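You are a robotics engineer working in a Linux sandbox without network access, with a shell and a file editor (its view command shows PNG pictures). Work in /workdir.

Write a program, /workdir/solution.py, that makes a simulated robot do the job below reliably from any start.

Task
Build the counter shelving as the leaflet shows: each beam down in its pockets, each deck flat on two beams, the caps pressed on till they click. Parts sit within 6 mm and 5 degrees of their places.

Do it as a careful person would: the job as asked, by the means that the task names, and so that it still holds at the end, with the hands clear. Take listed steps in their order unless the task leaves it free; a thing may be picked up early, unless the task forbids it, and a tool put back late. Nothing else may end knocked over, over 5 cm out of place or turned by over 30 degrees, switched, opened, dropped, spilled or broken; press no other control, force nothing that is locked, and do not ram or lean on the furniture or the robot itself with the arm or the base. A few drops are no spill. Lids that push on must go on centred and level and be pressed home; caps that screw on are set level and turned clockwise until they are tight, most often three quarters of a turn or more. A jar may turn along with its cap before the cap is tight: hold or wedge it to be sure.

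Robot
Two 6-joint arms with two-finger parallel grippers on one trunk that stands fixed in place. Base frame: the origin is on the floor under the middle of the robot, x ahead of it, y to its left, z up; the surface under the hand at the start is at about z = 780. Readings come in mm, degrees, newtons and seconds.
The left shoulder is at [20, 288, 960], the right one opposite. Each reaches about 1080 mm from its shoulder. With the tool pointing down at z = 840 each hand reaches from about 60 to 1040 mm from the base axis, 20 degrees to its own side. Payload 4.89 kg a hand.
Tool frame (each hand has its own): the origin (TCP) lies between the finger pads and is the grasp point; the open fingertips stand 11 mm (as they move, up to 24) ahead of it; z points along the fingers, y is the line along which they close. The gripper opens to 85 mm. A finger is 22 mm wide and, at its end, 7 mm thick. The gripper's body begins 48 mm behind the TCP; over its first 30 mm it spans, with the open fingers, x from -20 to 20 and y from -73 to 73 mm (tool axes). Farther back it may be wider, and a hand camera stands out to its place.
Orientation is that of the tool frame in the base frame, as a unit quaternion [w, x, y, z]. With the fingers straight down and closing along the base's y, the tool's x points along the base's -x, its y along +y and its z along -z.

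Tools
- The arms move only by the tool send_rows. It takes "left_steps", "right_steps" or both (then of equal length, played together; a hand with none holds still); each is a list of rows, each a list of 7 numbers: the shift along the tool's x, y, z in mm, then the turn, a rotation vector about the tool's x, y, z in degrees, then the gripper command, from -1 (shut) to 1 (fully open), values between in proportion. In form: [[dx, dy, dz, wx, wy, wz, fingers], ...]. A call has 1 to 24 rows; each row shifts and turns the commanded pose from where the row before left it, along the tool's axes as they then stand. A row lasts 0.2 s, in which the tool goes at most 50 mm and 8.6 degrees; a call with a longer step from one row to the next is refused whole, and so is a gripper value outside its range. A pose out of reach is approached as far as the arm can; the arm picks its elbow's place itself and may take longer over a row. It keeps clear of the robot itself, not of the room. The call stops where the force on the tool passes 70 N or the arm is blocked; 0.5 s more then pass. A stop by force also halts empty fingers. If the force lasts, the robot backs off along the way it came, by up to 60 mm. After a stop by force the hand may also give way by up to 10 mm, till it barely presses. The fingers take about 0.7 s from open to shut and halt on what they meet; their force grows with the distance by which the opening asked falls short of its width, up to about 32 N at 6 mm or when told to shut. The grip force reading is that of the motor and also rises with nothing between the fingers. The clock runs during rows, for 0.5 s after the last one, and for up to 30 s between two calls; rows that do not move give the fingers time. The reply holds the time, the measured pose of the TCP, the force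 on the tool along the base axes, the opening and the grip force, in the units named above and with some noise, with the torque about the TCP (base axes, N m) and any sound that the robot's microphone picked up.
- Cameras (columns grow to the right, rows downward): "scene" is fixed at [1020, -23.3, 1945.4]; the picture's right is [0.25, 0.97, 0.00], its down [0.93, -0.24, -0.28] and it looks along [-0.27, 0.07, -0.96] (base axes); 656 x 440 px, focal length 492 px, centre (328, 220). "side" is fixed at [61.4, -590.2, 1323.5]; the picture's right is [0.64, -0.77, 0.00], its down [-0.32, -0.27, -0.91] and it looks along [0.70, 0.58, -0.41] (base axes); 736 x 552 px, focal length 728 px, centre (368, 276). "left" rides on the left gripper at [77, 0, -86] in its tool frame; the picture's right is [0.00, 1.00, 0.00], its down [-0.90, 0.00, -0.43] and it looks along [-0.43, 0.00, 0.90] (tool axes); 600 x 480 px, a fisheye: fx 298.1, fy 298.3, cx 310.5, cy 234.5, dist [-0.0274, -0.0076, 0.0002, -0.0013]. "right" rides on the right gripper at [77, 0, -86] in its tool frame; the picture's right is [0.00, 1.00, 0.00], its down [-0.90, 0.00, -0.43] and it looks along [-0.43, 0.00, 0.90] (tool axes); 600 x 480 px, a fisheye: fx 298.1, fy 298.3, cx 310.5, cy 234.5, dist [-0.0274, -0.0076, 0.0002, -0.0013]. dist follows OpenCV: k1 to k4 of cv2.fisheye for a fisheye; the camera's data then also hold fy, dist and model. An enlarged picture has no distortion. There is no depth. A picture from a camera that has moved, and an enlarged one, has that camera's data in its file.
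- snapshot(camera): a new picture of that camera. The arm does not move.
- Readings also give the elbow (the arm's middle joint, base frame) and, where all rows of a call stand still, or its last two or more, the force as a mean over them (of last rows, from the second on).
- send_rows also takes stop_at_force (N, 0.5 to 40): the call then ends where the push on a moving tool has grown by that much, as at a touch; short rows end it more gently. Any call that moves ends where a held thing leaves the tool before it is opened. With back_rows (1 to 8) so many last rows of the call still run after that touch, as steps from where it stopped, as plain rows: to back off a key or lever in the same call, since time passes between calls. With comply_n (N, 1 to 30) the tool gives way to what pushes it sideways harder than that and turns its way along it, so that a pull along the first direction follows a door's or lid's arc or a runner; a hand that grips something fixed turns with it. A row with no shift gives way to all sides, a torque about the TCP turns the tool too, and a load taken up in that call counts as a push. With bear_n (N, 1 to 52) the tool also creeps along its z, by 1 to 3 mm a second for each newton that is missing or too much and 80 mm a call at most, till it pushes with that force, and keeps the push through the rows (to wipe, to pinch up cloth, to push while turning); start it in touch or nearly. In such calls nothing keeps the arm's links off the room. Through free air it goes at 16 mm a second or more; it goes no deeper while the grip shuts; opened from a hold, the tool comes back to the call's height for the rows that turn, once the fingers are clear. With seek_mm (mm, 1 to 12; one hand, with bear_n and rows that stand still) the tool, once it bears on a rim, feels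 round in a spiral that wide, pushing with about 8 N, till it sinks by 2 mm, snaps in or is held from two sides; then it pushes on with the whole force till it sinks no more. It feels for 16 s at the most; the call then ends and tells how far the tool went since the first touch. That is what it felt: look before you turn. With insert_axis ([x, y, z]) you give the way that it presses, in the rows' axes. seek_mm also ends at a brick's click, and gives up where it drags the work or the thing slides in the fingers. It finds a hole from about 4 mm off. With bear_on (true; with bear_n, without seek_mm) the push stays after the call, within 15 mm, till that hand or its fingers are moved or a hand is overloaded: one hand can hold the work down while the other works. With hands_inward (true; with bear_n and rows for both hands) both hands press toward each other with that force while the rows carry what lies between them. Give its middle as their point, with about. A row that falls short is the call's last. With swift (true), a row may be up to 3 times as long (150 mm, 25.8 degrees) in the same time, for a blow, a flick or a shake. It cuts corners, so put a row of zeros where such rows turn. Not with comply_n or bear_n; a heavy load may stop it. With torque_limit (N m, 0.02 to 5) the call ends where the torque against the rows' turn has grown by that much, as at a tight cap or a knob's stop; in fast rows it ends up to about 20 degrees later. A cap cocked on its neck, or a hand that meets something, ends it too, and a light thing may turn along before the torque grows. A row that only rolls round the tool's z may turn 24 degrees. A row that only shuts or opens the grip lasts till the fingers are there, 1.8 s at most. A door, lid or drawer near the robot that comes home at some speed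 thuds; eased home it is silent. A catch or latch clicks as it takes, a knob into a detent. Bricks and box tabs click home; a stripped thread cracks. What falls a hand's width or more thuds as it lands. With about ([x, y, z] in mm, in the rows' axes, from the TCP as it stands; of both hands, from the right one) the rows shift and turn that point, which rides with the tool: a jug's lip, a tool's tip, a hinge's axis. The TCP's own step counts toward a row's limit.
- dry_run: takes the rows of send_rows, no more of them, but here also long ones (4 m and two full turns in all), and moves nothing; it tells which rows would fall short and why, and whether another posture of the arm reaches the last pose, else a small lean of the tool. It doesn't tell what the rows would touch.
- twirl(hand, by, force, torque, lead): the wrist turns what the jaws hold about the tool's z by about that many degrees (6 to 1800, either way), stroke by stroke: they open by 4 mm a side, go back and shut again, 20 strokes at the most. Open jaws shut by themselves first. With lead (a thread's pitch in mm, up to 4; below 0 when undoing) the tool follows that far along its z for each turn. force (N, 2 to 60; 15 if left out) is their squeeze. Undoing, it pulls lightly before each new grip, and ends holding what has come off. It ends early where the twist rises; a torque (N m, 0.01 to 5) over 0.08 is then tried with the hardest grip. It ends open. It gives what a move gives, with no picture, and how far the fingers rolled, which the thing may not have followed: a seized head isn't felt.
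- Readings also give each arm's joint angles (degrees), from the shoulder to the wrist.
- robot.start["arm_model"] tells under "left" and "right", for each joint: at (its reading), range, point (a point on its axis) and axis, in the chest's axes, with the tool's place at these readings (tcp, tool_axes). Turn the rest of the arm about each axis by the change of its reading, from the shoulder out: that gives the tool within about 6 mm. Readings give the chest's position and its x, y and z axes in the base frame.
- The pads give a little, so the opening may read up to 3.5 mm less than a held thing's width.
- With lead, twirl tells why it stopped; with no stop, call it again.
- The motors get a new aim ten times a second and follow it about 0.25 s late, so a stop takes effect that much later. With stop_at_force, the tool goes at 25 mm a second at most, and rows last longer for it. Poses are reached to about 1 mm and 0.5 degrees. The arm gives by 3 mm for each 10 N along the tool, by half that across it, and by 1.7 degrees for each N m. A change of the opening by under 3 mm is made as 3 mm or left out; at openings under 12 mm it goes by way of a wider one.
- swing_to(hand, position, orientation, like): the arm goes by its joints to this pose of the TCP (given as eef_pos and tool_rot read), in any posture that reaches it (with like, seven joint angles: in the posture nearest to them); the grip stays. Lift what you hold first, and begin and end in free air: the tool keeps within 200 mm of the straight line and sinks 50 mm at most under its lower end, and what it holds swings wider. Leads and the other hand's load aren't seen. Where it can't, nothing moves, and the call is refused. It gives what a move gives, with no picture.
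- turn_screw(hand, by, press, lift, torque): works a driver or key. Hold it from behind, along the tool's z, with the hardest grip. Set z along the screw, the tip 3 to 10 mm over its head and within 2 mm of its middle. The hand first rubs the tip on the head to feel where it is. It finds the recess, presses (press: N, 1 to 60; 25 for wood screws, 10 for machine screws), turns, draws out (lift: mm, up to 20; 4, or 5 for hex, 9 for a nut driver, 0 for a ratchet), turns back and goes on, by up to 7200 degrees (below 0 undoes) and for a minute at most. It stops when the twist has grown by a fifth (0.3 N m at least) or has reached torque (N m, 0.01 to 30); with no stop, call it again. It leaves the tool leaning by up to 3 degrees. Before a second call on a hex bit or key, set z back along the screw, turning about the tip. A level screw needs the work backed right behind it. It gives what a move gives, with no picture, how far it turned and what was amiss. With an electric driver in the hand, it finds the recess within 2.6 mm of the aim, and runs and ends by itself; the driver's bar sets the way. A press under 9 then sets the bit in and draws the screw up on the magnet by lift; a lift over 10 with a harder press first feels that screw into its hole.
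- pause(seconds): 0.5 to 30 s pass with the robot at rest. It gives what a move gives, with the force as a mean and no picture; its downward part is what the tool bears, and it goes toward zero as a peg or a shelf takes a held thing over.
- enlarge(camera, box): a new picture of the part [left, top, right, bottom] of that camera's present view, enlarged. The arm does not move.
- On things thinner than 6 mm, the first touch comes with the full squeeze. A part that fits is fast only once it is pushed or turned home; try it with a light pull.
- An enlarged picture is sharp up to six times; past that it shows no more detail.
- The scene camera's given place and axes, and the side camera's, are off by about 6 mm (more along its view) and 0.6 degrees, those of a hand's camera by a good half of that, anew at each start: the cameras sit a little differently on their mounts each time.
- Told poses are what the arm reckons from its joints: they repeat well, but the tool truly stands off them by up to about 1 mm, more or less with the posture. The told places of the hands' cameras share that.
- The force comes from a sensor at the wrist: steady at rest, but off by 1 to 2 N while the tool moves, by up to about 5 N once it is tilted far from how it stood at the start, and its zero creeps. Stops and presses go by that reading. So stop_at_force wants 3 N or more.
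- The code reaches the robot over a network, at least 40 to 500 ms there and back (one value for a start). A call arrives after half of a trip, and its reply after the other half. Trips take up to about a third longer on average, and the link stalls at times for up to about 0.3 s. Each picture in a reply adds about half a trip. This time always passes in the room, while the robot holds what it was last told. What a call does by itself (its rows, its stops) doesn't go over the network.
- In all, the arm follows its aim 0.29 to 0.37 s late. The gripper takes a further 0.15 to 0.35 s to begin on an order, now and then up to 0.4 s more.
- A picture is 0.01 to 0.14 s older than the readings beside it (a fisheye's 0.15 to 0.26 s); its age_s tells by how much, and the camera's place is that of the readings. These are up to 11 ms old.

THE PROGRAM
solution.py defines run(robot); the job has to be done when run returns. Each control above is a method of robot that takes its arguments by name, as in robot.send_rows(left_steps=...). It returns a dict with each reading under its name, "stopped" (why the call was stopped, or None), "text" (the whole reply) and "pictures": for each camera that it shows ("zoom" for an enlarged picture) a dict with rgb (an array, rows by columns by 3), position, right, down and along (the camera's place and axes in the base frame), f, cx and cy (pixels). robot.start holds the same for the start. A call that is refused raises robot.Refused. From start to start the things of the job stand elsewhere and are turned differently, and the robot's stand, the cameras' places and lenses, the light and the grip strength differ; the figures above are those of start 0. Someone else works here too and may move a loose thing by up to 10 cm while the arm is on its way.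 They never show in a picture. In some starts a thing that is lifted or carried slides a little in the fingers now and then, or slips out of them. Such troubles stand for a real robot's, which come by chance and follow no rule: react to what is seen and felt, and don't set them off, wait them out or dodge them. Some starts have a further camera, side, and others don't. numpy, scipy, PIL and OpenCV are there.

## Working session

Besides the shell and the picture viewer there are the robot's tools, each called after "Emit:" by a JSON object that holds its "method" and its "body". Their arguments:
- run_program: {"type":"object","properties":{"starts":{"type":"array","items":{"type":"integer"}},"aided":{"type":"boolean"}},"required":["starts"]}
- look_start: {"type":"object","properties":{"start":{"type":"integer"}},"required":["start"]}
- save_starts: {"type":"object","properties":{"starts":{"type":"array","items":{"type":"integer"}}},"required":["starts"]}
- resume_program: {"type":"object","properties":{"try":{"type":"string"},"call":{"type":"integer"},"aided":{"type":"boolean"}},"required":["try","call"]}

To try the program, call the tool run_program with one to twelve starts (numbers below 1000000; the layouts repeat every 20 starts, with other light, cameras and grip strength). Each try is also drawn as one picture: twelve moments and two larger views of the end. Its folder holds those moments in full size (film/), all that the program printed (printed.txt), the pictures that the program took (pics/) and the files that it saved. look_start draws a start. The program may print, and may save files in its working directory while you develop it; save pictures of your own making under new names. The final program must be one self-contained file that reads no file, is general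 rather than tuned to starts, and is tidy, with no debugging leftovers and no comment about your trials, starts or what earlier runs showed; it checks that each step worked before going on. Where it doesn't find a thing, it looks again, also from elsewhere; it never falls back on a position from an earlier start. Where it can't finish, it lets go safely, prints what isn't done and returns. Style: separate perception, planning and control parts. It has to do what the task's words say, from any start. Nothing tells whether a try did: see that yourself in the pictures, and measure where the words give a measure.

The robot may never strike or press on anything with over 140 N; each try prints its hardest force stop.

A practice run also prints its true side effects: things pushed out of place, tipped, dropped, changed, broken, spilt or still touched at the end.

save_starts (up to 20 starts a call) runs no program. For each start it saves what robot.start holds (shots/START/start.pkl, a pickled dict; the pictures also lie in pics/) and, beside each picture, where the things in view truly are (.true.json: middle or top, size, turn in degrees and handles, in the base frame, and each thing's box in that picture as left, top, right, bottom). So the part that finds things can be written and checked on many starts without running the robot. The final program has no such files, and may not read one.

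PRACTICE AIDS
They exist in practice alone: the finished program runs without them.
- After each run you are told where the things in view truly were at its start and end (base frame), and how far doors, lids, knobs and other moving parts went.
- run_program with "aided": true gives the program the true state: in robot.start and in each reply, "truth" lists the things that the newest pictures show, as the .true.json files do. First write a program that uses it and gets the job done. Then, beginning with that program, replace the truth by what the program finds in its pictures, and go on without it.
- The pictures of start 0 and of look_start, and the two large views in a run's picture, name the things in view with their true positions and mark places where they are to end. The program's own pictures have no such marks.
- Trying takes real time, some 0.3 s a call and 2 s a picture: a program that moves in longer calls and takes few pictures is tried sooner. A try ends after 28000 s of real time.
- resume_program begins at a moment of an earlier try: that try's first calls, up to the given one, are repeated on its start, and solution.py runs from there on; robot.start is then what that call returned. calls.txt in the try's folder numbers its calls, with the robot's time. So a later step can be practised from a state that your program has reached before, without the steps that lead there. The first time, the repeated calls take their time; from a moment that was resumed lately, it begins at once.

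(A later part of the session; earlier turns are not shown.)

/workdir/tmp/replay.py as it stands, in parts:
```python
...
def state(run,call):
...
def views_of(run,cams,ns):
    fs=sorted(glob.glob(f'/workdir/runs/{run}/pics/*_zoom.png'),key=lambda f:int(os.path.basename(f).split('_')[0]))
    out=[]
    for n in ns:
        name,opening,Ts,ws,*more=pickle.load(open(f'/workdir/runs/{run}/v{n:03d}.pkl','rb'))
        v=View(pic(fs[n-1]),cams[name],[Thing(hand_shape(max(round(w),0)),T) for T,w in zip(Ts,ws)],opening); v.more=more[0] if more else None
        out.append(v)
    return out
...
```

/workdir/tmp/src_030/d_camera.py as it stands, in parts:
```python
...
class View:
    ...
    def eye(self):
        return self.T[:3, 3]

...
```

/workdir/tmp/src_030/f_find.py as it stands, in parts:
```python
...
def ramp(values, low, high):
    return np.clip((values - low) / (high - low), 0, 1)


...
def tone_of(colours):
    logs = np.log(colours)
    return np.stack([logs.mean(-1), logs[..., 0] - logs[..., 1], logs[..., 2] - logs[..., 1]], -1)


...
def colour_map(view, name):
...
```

View /workdir/tmp/m1.png

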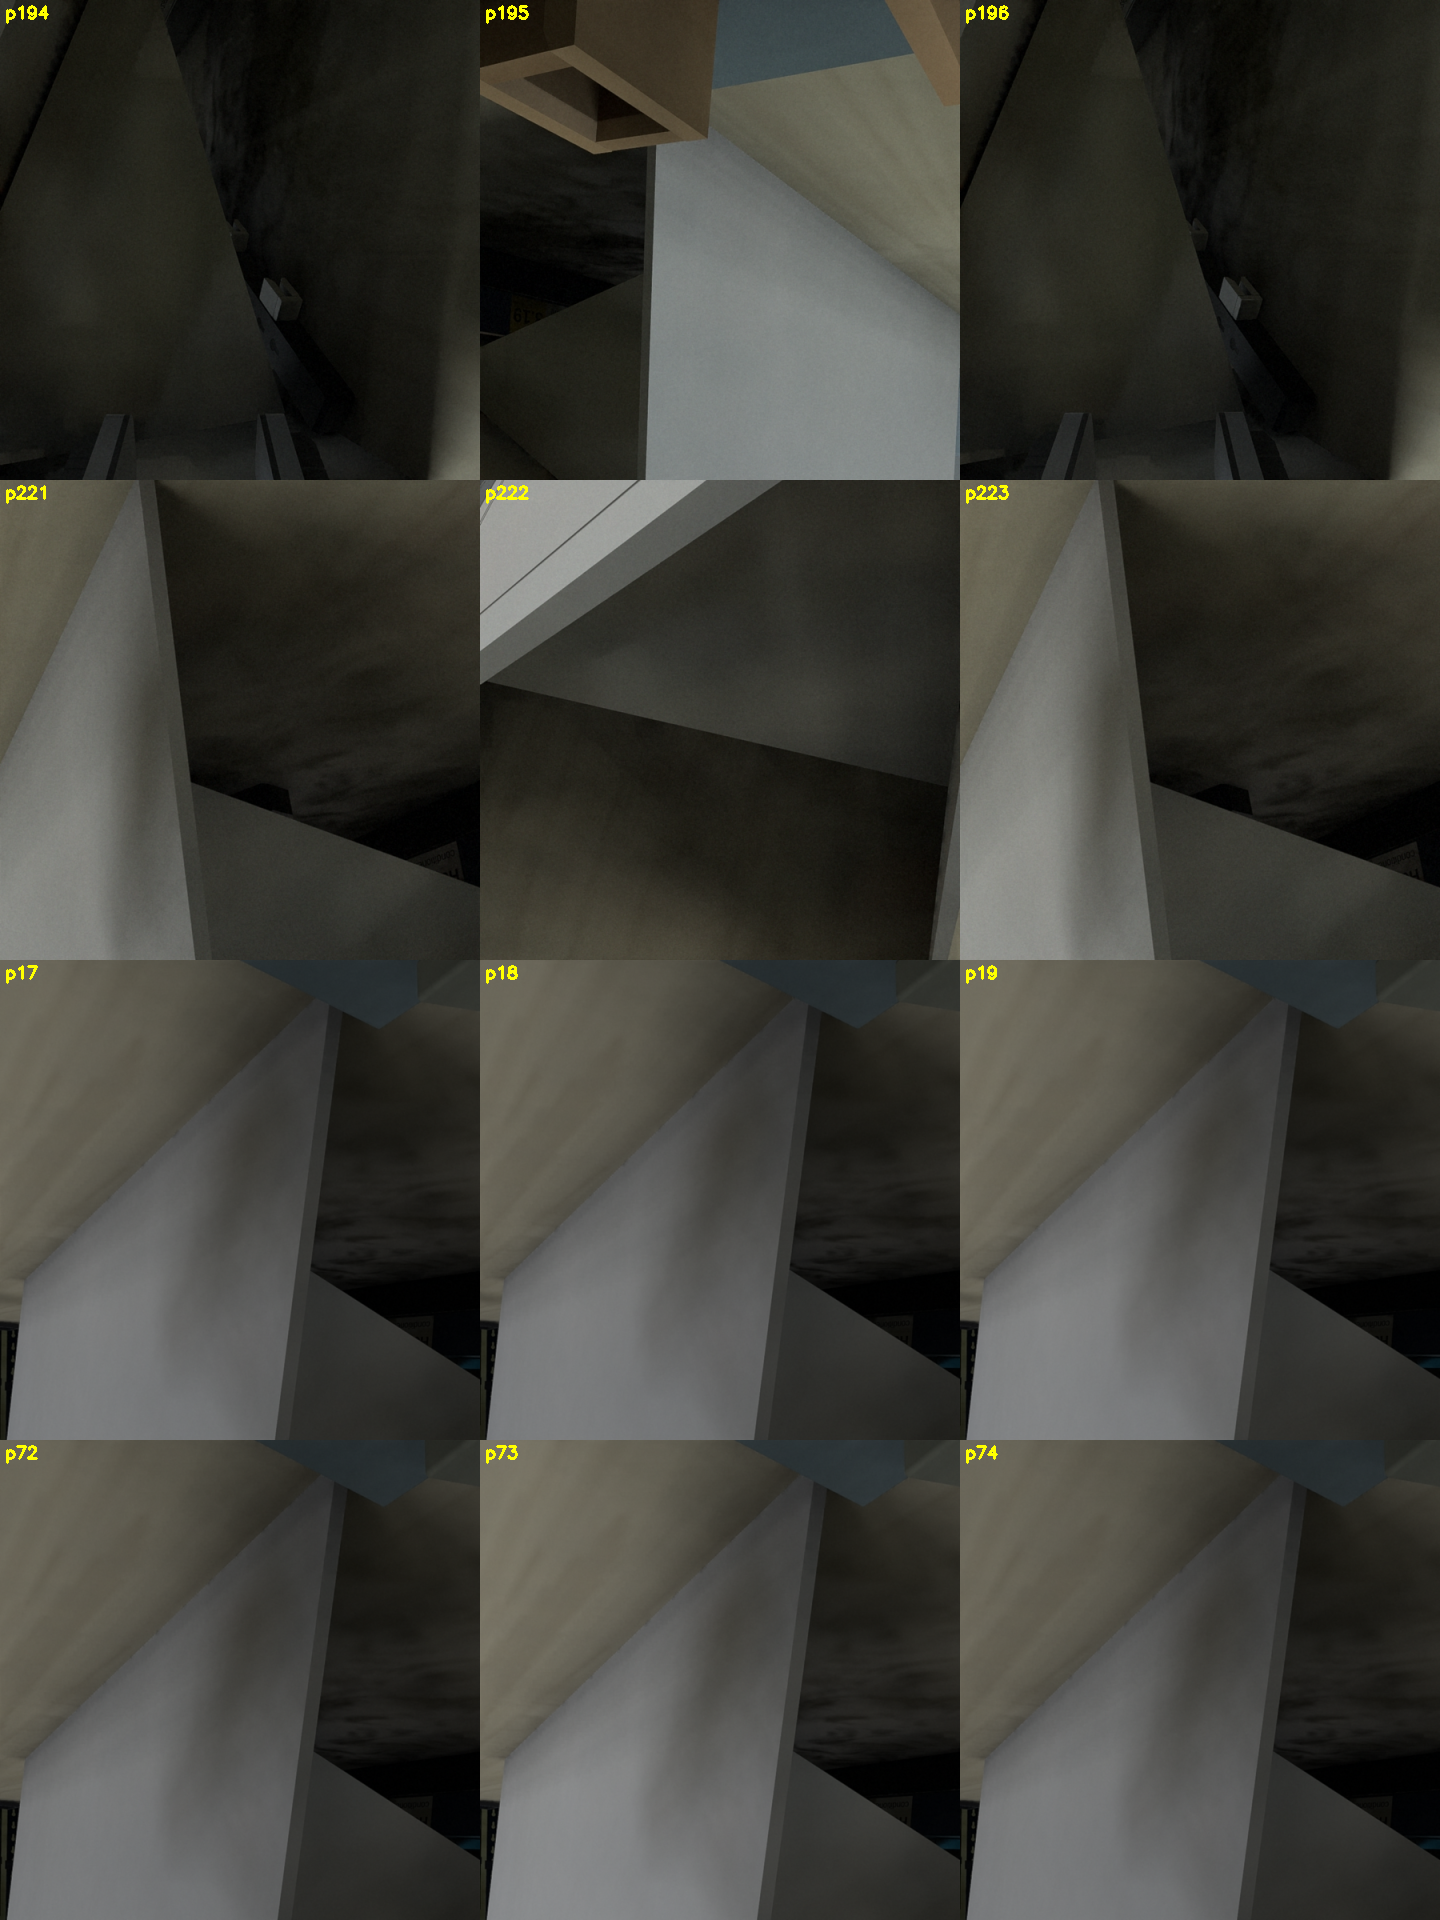

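```bash
cd /workdir/tmp; cat > w12.py <<'E'
from replay import *
sc,cams=state('030_start107',470); ims=[]
for v in views_of('030_start107',cams,[194,221,222]):
    b=cv2.GaussianBlur(v.rgb.astype(np.float32),(0,0),2.5)+1.5; t=tone_of(b)-v.camera.table_tone
    print(v.camera.table_tone,v.eye.round(),v.f)
    g=(255*(v.rgb[...,::-1]/120.).clip(0,1)**.6).astype(np.uint8)
    c=cv2.applyColorMap((255*ramp(t[...,2]-t[...,1],-.2,.8)).astype(np.uint8),cv2.COLORMAP_JET)
    m=cv2.cvtColor((255*colour_map(v,'post')).astype(np.uint8),cv2.COLOR_GRAY2BGR)
    ims.append(np.hstack([cv2.resize(x,(600,600)) for x in(g,c,m)]))
cv2.imwrite('m1.png',cv2.resize(np.vstack(ims),None,fx=.8,fy=.8))
E
python3 w12.py
```

```text
[ 4.46  0.   -0.15] [1018. -225.  897.] 576.2
[ 4.65  0.03 -0.17] [891. 412. 876.] 873.4
[ 4.65  0.03 -0.17] [938. 352. 991.] 814.7
```

View /workdir/tmp/m1.png

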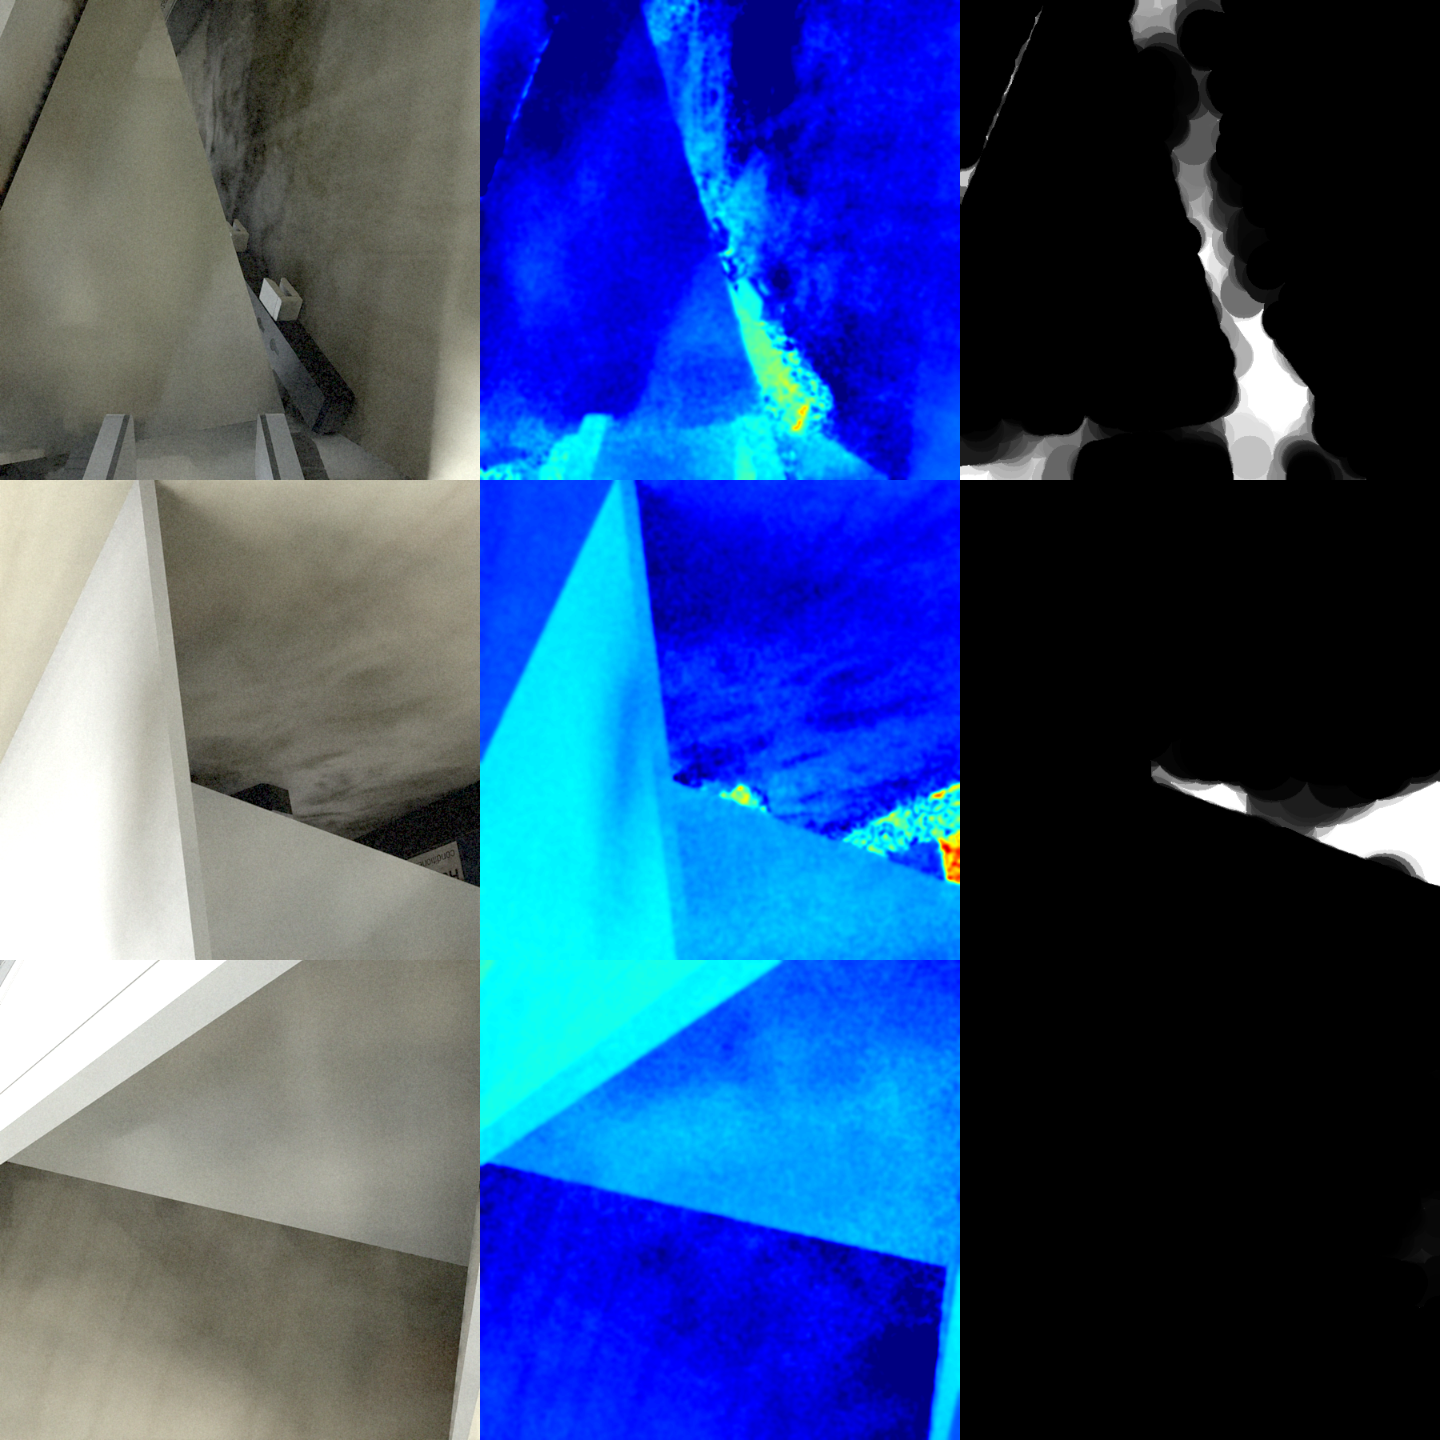

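```bash
cd /workdir; wc -l src/*.py
```

```text
    73 src/a_geometry.py
    66 src/b_kinematics.py
   347 src/c_shapes.py
   114 src/d_camera.py
   181 src/e_fit.py
   379 src/f_find.py
   151 src/g_paths.py
   407 src/h_plans.py
   261 src/h_shifts.py
    66 src/i_views.py
   202 src/k_arm.py
   263 src/m_watch.py
   253 src/n_handle.py
   168 src/p_job.py
  2931 total
```

```bash
cd /workdir; cat src/p_job.py
```

```text
# ---------------------------------------------------------------- the job

MOST_MOVES, MOST_SEARCHES, MOST_DRAGS, MOST_HOOKINGS = 40, 3, 7, 4


class Job:
    """Works through the leaflet. Each move is chosen from the scene as it then is, so that a failed one is made good."""

    def __init__(self, rig):
        self.rig, self.arms = rig, list(rig.arms.values())
        self.lookout = Lookout(rig)
        self.handler = Handler(rig, self.lookout)
        self.inspected, self.far_part = [], None
        self.insertions = self.searches = self.drags = 0

    @property
    def scene(self):
        return self.lookout.scene

    def build(self):
        """Makes moves till the shelving is done, or till they no longer lead anywhere."""
        moves, built = 0, 0
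        while moves < MOST_MOVES and self.searches <= MOST_SEARCHES and self.undone():
            try:
                self.move()
            except Trouble as trouble:
                log("TROUBLE", trouble)
                self.inspected = []
            moves += 1
            if self.scene and len(self.scene.built) > built:
                built = len(self.scene.built)
                moves = self.searches = self.drags = 0
            checkpoint(self)

    def undone(self):
        slots = [slot for step in leaflet() for slot in step]
        return [slot for slot in slots if not self.scene or slot not in self.scene.built or slot in self.scene.unclicked]

    def move(self):
        if not self.scene:
            self.searches += 1
            return self.lookout.survey()
        if not self.scene.open_slots():
            return self.finish_cap(self.scene.unclicked[0])
        arm = next((arm for arm in self.arms if arm.load), None)
        try:
            if not arm:
                return self.fetch(self.scene.open_slots()[0].shape)
            return self.hook(arm) if self.far_part else self.deliver(arm)
        except Lost as lost:
            log("LOST", lost.place)
            self.lookout.search_near(lost.place)
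            raise

    def fetch(self, shape):
        """Takes a part of this shape, or does what brings one nearer to being taken."""
        self.far_part = None
        self.lookout.catch_up(shape)
        parts = [part for part in self.scene.loose if part.shape is shape]
        move = next_move(self.scene, self.arms, parts) or next_move(self.scene, self.arms, in_the_way(self.scene, parts))
        if move and move.part not in self.inspected:
            if not self.lookout.inspect(move.part, move.arm):
                return
            self.inspected.append(move.part)
            again = next_move(self.scene, self.arms, [move.part])
            if type(again) is not type(move) or again.cost > move.cost + 15:
                return
            move = again
        if not move:
            self.try_harder(shape, parts)
        elif isinstance(move, Pick) or self.drags < MOST_DRAGS or not self.take_hook(move.part):
            self.carry_out(move)

    def try_harder(self, shape, parts):
        """Where no plain move is in sight: looks closely at the known parts, stretches for them, then looks for others."""
        part = next((part for part in parts if part not in self.inspected), None)
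        if part:
            self.inspected.append(part)
            return self.lookout.inspect(part, min(self.arms, key=lambda arm: np.linalg.norm(arm.shoulder - part.at)))
        for part in parts:
            plan = self.drags < MOST_DRAGS and DragPlanner(self.scene, part, self.arms).drag(True)
            if plan:
                self.drags += 1
                return self.carry_out(plan[1])
        if not any(map(self.take_hook, parts)):
            self.searches += 1
            self.scene.failures.clear()
            self.lookout.search(shape)

    def carry_out(self, move):
        part, before = move.part, move.part.T
        self.inspected, self.insertions = [], 0
        log("MOVE", type(move).__name__, part.shape.kind, before, move.arm.side, move.cost, *([move.grasp.T] if isinstance(move, Pick) else [move.end, move.pressed, move.tools[0][:3, 3]]))
        passed = [Thing(part.shape, blend(before, move.end, t)) for t in np.linspace(0, 1, 8) if isinstance(move, Drag)]
        self.rig.stirred += [other.at for other in in_the_way(self.scene, [part, *passed]) if other.shape is POST]
        try:
            if isinstance(move, Pick):
                return self.handler.take(move)
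            self.drags += 1
            part.T = self.handler.drag(move)
        except Trouble:
            self.rig.stirred.append(before[:3, 3])
            raise
        if self.lookout.inspect(part, move.arm, before):
            self.inspected.append(part)

    def take_hook(self, part):
        """Sets about taking a beam with which to draw a part nearer. Tells whether there is a way."""
        self.drags, pick = 0, hook_pick(self.scene, self.arms, part)
        log("HOOK PICK", pick and pick.grasp.held)
        if pick and self.lookout.inspect(pick.part, pick.arm):
            planner = Planner(self.scene, pick.part, [pick.arm])
            for again in filter(planner.complete, planner.picks([pick.grasp])):
                self.far_part = part
                self.carry_out(again)
        return bool(pick)

    def hook(self, arm):
        """Draws the far part nearer with the held beam, till it can be lifted or the beam helps no more."""
        planner = DragPlanner(self.scene, self.far_part, self.arms)
        wanted = self.far_part in self.scene.loose and self.drags < MOST_HOOKINGS and not planner.removal(grasps_of(planner.part.shape))
        if self.drags:
            self.lookout.find_load(arm)
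        plan = wanted and planner.drag(True, HookPlanner(self.scene, self.far_part, arm, arm.load.T))
        if plan:
            return self.carry_out(plan[1])
        self.far_part, self.drags = None, 0

    def deliver(self, arm):
        """Builds the held part in if that is due and the grasp allows it, and else lays it down."""
        planner, grasp = Planner(self.scene, arm.held(), self.arms), held_grasp(arm)
        due = self.scene.open_slots()[0].shape is arm.load.shape and self.insertions < 2
        placing = due and planner.insertion(arm, grasp)
        if placing:
            self.insertions += 1
            log("INSERT", placing.slot, placing.cost)
            return self.handler.insert(arm, placing)
        placing = planner.staging(arm, grasp)
        if not placing:
            raise Trouble(f"there is no place to lay a {arm.load.shape.kind} down")
        log("STAGE", placing.poses[-1])
        return self.handler.put_down(arm, placing)

    def finish_cap(self, slot):
        self.searches += 1
        if self.handler.press_home(slot):
            self.scene.unclicked.remove(slot)
            self.searches = 0

    def wind_up(self):
        """Lays down what is still held, and takes both hands clear."""
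        for arm in self.arms:
            with contextlib.suppress(Trouble):
                if arm.load:
                    self.insertions = math.inf
                    self.deliver(arm)
            with contextlib.suppress(Trouble):
                arm.park(self.lookout.solids())


def run(robot):
    job = Job(Rig(robot))
    job.build()
    job.wind_up()
    undone = job.undone()
    print("Not done: " + ", ".join(map(str, undone)) if undone else "The shelving is built.")
```

```bash
cd /workdir; cat src/m_watch.py
```

```text
# ---------------------------------------------------------------- control: keeping the scene up to date

SEAT_SLACK = {POST: np.array([2.0, 2.0, 8.0, 1.0, 1.0, 1.0]), BEAM: np.array([2.0, 2.0, 6.0, 0.3, 4.0, 1.0]),
              DECK: np.array([3.0, 3.0, 5.0, 3.0, 3.0, 2.0]), CAP: np.array([1.0, 1.0, 4.0, 1.0, 1.0, 1.0])}
UNKNOWN_BENCH = Shape("bench", [block((560, 1500), (-1200, 1200), (0, TABLE_Z + 265))])


def box_round(place, reach, height):
    """Two corners of the space over the bench round a place."""
    return np.r_[np.maximum(place - reach, BENCH[0])[:2], TABLE_Z], np.r_[np.minimum(place + reach, BENCH[1])[:2], TABLE_Z + height]


class Lookout:
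    """Moves the hands' cameras about and keeps the scene true to what they show."""

    def __init__(self, rig):
        self.rig, self.scene, self.unseen = rig, None, dict(COUNTS)

    @property
    def free_arms(self):
        return [arm for arm in self.rig.arms.values() if not arm.load]

    def solids(self):
        return self.scene.solids() if self.scene else Solids([Thing(UNKNOWN_BENCH, np.eye(4)), Thing(TRUNK, np.eye(4))])

    def missing(self, shape):
        return max(COUNTS[shape] - sum(thing.shape is shape for thing in self.scene.things() + self.rig.loads()), 0)

    def overview(self):
        views = []
        for arm in self.free_arms:
            arm.other.park(self.solids())
            for q in overview_postures(arm.space(self.solids()), arm.side):
                if arm.go(q, self.solids()):
                    views.append(self.rig.picture(arm.side, OVERVIEW_CROP))
        return views

    def survey(self):
        """Calibrates the cameras and finds everything on the bench."""
        for arm in self.rig.arms.values():
            arm.straight(shifted(arm.aim, max(TABLE_Z + 370 - arm.aim[2, 3], 0) * Z), 40.0)
        views = self.overview()
        calibrate(views)
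        learn_table_tone(views)
        stand = find_stand(views)
        known = [stand] if stand else []
        tray = find_tray(views, known)
        base = tray and find_base(views, known, shifted(tray.T, PLATE_THICKNESS * Z))
        if not base:
            raise Trouble("the base plate wasn't found")
        self.scene = Scene(tray, stand, base)
        self.detect(views)
        self.scene.clutter = Clutter(views, self.scene.things(), tray)
        self.peek(views, POST)

    def detect(self, views, low=BENCH[0], high=BENCH[1] + 63 * Z):
        """Adds to the scene the missing parts that the views show between two corners."""
        for shape in filter(self.missing, COUNTS):
            found = find_parts(shape, views, self.scene.things(), self.missing(shape), low, high)
            log("found", shape.kind, [(part.at, part.merit) for part in found] if len(found) < 3 else len(found))
            self.scene.loose += found
            self.unseen[shape] = min(self.unseen[shape], self.missing(shape))
            if found and self.scene.clutter:
                self.scene.clutter.leave_out(found)

    def peek(self, views, shape):
        """Looks into the places that the views leave hidden, while a part of this shape is missing."""
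        views, done = list(views), np.zeros((1, 3))
        for _ in range(3):
            spots = hidden_places(self.scene, views)
            spots = spots[spatial.distance.cdist(spots, done).min(1) > 100]
            if len(spots) < 4 or not self.missing(shape):
                return
            close = spatial.distance.cdist(spots, spots) < 130
            spots = spots[close[close.sum(1).argmax()]]
            done = np.vstack([done, spots.mean(0)])
            log("peek", done[-1], len(spots))
            views += self.views(self.free_arms, spots, 260.0, 3)
            self.detect(views, *box_round(done[-1], 280, 63))

    def search(self, shape):
        """Looks over the whole bench again, and gives up the parts of this shape that were never seen well."""
        views = self.overview()
        self.scene.loose = [part for part in self.scene.loose if part.shape is not shape or part.merit > SURE_MERIT]
        self.refresh(views)
        self.detect(views)
        self.detect(views, *box_round(self.scene.base.at, 170, 290))
        self.peek(views, shape)
        self.unseen[shape] = self.missing(shape)

    def catch_up(self, shape):
        """Looks again where things may have been moved unseen, and all over if a part of this shape has gone."""
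        places = [place[:2] for place in self.rig.stirred]
        for k, place in enumerate(places):
            if all(math.dist(place, other) > 130 for other in places[:k]):
                log("stirred", place)
                self.search_near(np.r_[place, TABLE_Z])
        if self.missing(shape) > self.unseen[shape]:
            log("one has gone")
            self.search(shape)
        self.rig.stirred.clear()

    def view(self, arms, points, distance, earlier=(), subject=None):
        """A picture of some points from the best new side that one of the arms can reach, or None."""
        hiders, options = Solids(self.scene.things(subject)), []
        for arm in arms:
            space = Space(arm.kinematics, self.solids(), arm.parked_other, arm.opening, arm.load)
            found = viewpoints(space, arm.q, points, hiders, distance, new_side([view.eye for view in earlier], subject))
            options += [(cost, arm, q) for cost, q in itertools.islice(found, 3)]
        for _, arm, q in sorted(options, key=lambda option: option[0]):
            arm.other.park(self.solids())
            if arm.go(q, self.solids()):
                return self.rig.picture_of(arm, padded(points, 28))
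        return None

    def views(self, arms, points, distance, count, subject=None):
        views = []
        for _ in range(count):
            views += filter(None, [self.view(arms, points, distance, views, subject)])
        return views

    def inspect(self, part, arm, *other_poses):
        """Looks closely at a loose part. Tells whether it lies about where it was thought to, or at one of the other poses."""
        shape, poses = part.shape, (part.T, *other_poses)
        points = np.vstack([apply(T, shape.spheres[::1 + len(poses) * len(shape.spheres) // 24, :3]) for T in poses])
        views = self.views([arm], points, VIEW_DISTANCE[shape.kind], 2, part)
        others = self.scene.things(part)
        tries = [fit(part, views, others, (3, 1.5, 1), np.full(6, 2.0)), fit(part, views, others)]
        tries = [way_up(tried, views, others) for tried in tries]
        tries += [fit_part(shape, T, views, others) for T in poses]
        merits = [merit(tried, views, others) - 0.1 * self.scene.floats(tried, part) - 0.015 * min(k, 2) for k, tried in enumerate(tries)]
        log("inspect", shape.kind, part.at, merits, [gap(t.T, part.T) for t in tries])
        if max(merits) < SURE_MERIT:
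            tries += find_parts(shape, views, others, 1, *box_round(points.mean(0), 200, 63))
            merits += [tried.merit - 0.1 for tried in tries[len(merits):]]
            log("  wider", merits[-1], tries[-1].at)
        if max(merits) > 0.42:
            part.T, part.merit = tries[int(np.argmax(merits))].T, max(merits)
            self.refresh(views, part)
            return True
        self.scene.loose.remove(part)
        self.search_near(part.at, views)
        return False

    def refresh(self, views, *without):
        """Fits the loose parts that these views show well, and forgets those that have gone."""
        for part in [part for part in self.scene.loose if not any(part is other for other in without)]:
            others = self.scene.things(part)
            shown = [len(s.edges) for s in sightings_of(part, views, others)]
            if sum(shown) > 0.3 * len(part.shape.edges):
                fitted = fit(part, views, others, slack=np.array([3.0, 3.0, 3.0, 4.0, 4.0, 4.0]))
                if fitted.score > 0.55 and len(shown) > 1:
                    part.T = fitted.T
                elif fitted.score < 0.35 and colour_share(part, views, others) < 0.4:
                    log("gone", part.shape.kind, part.at, fitted.score)
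                    self.scene.loose.remove(part)
                    self.rig.stirred.append(part.at)

    def search_near(self, place, views=()):
        """Looks for missing parts within a good hand's length of a place."""
        points = place * (1, 1, 0) + sheet((-150, 150), (-150, 150), 75) + (TABLE_Z + 30) * Z
        views = [*views, *self.views(self.free_arms, points, 330.0, 3)]
        self.refresh(views)
        self.detect(views, *box_round(place, 260, 63))
        if np.linalg.norm((place - self.scene.base.at)[:2]) < 250:
            self.detect(views, *box_round(self.scene.base.at, 170, 290))

    def glance(self, part, arm):
        """A last look at a part from just before the touch, to see that it is still there."""
        views, others = self.pictures_of(arm, padded(part.spheres()[:, :3], 20)), self.scene.things(part)
        if shown_edges(part, views, others) < 25:
            return
        fitted = fit(part, views, others, (4, 2, 1), np.full(6, 1.5))
        log("glance", fitted.score, fitted.support, fitted.at - part.at, gap(fitted.T, part.T)[1])
        if fitted.score < 0.4:
            raise Trouble(f"a {part.shape.kind} has moved")
        part.T = fitted.T

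    def watch(self, arm, tools, points):
        """Sets the other hand's camera beside the way that an arm is about to go. Tells whether it could."""
        helper, solids = arm.other, self.solids()
        postures = filter(lambda q: q is not None, (arm.space(solids).posture(T) for T in tools))
        swept = np.vstack([arm.spheres(q) for q in (arm.q, *postures)]) + (0, 0, 0, 12)
        hiders = Solids([*self.scene.things(), arm.hand(tools[-1])])
        space = Space(helper.kinematics, solids, swept, helper.width)
        found = viewpoints(space, helper.q, points, hiders, 300.0, along_level(unit(tools[-1][:3, 1] * (1, 1, 0) - 0.01 * X)))
        return any(helper.go(q, solids) for _, q in itertools.islice(found, 3))

    def find_load(self, arm, views=None):
        """Fits the part in a hand to pictures. Tells whether they agree with where it is then taken to be."""
        held, others = arm.held(), self.scene.things()
        if views is None:
            views = self.pictures_of(arm, padded(held.spheres()[:, :3], 25))
        for view in views:
            view.blockers = [blocker for blocker in view.blockers if blocker.shape is not held.shape]
        closing = np.abs(arm.load.T[1, :3]) > 0.7
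        loose, tight = np.r_[np.where(closing, 1.5, 8.0), np.where(closing, 10.0, 1.0)], np.r_[[1.0] * 3, np.where(closing, 0.05, 0.5)]
        side_on = shown_edges(held, [view for view in views if view.camera is not self.rig.cameras[arm.side]], others) > 20
        well_seen = side_on or held.shape in (POST, DECK)
        sag = unit(arm.T[:3, 1] * arm.T[2, 1] - Z)
        sunk = [Thing(held.shape, shifted(held.T, depth * sag)) for depth in (0, 5, 10)[:3 if well_seen else 1]]
        best = best_fit(sunk, views, others, (4, 3, 1.5, 1), loose if well_seen else tight)
        if best.score < 0.7:
            slips = [arm.T @ pose((x, 0, z + 12), rot(Y, turn)) @ pose(-12 * Z) @ arm.load.T
                     for turn in both(0, 5, 11, 20, 30) for x, z in ((0, 0), (7, 0), (-7, 0), (0, 7))]
            other = best_fit([Thing(held.shape, T) for T in slips], views, others, (6, 4, 2, 1), loose)
            best = other if other.score > best.score + (0.03 if side_on else 0.25) else best
        log("load", len(views), side_on, best.score, best.support, inv(held.T) @ best.T)
        if best.score > 0.3:
            arm.load.T = inv(arm.T) @ best.T
        return best.score > 0.3 or shown_edges(held, views, others) < 25

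    def find_shelving(self, views, side_views=(), hiders=()):
        """Fits the shelving to a hand's pictures, ties the other hand's to it, and finds the lean of each post."""
        scene = self.scene
        others = [*scene.things(*scene.shelving()), *hiders]
        for group in (views, side_views):
            whole = joined(scene.shelving())
            if shown_edges(whole, group, others) < 35:
                log("shelving not in view")
                continue
            whole = fit(whole, group, others, (5, 3, 1.5, 1), np.array([3.0, 3.0, 1.5, 0.2, 0.2, 0.7]))
            log("shelving", whole.score, whole.support, inv(scene.base.T) @ whole.T)
            if whole.score < 0.35:
                raise Trouble("the shelving isn't where it was")
            if group is views:
                scene.move_shelving(whole.T)
            for view in group:
                view.registration = scene.base.T @ inv(whole.T) @ view.registration
        for slot, post in scene.built.items():
            if slot.shape is POST:
                fitted = fit(post, [*views, *side_views], [*scene.things(post), *hiders], (3, 1.5, 1), np.array([0.7, 0.7, 0.3, 0.3, 0.3, 0.3]))
                if fitted.score > 0.5 and fitted.support > 25:
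                    post.T = fitted.T
                log("  post", slot.i, slot.j, fitted.score, fitted.support, apply(inv(scene.base.T) @ post.T, 125 * Z) - apply(slot.local, 125 * Z))

    def seated(self, slot, T, views):
        """Whether a part lies at its seat T, going by these views or, if they leave a doubt, by closer ones."""
        others = self.scene.things(self.scene.built.get(slot))
        for closer in (False, True):
            if closer:
                self.scene.built[slot] = Thing(slot.shape, T)
                views = self.views(self.free_arms, apply(T, WATCHED[slot.shape]), 260.0, 3, self.scene.built[slot])
                del self.scene.built[slot]
                self.find_shelving(views, hiders=[Thing(slot.shape, T)])
            part = fit(Thing(slot.shape, T), views, others, (5, 3, 1.5, 1), SEAT_SLACK[slot.shape])
            distance, angle = gap(part.T, T)
            log("SEATED", slot, part.score, part.support, inv(T) @ part.T)
            if part.score > 0.45 and distance < 3.5 and angle < 3.5:
                return True
        self.detect(views, *box_round(self.scene.base.at, 170, 290))
        for part in self.scene.loose:
            if part.shape is slot.shape and any(np.all(np.less(gap(part.T @ S, T), (4, 5))) for S in part.shape.symmetries):
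                self.scene.loose.remove(part)
                return True
        return False

    def pictures_of(self, arm, *groups):
        """A picture from where the hand stands of each group of points that its camera can see."""
        pictures = (self.rig.picture_of(arm, points) for points in groups)
        return [picture for picture in pictures if picture]
```

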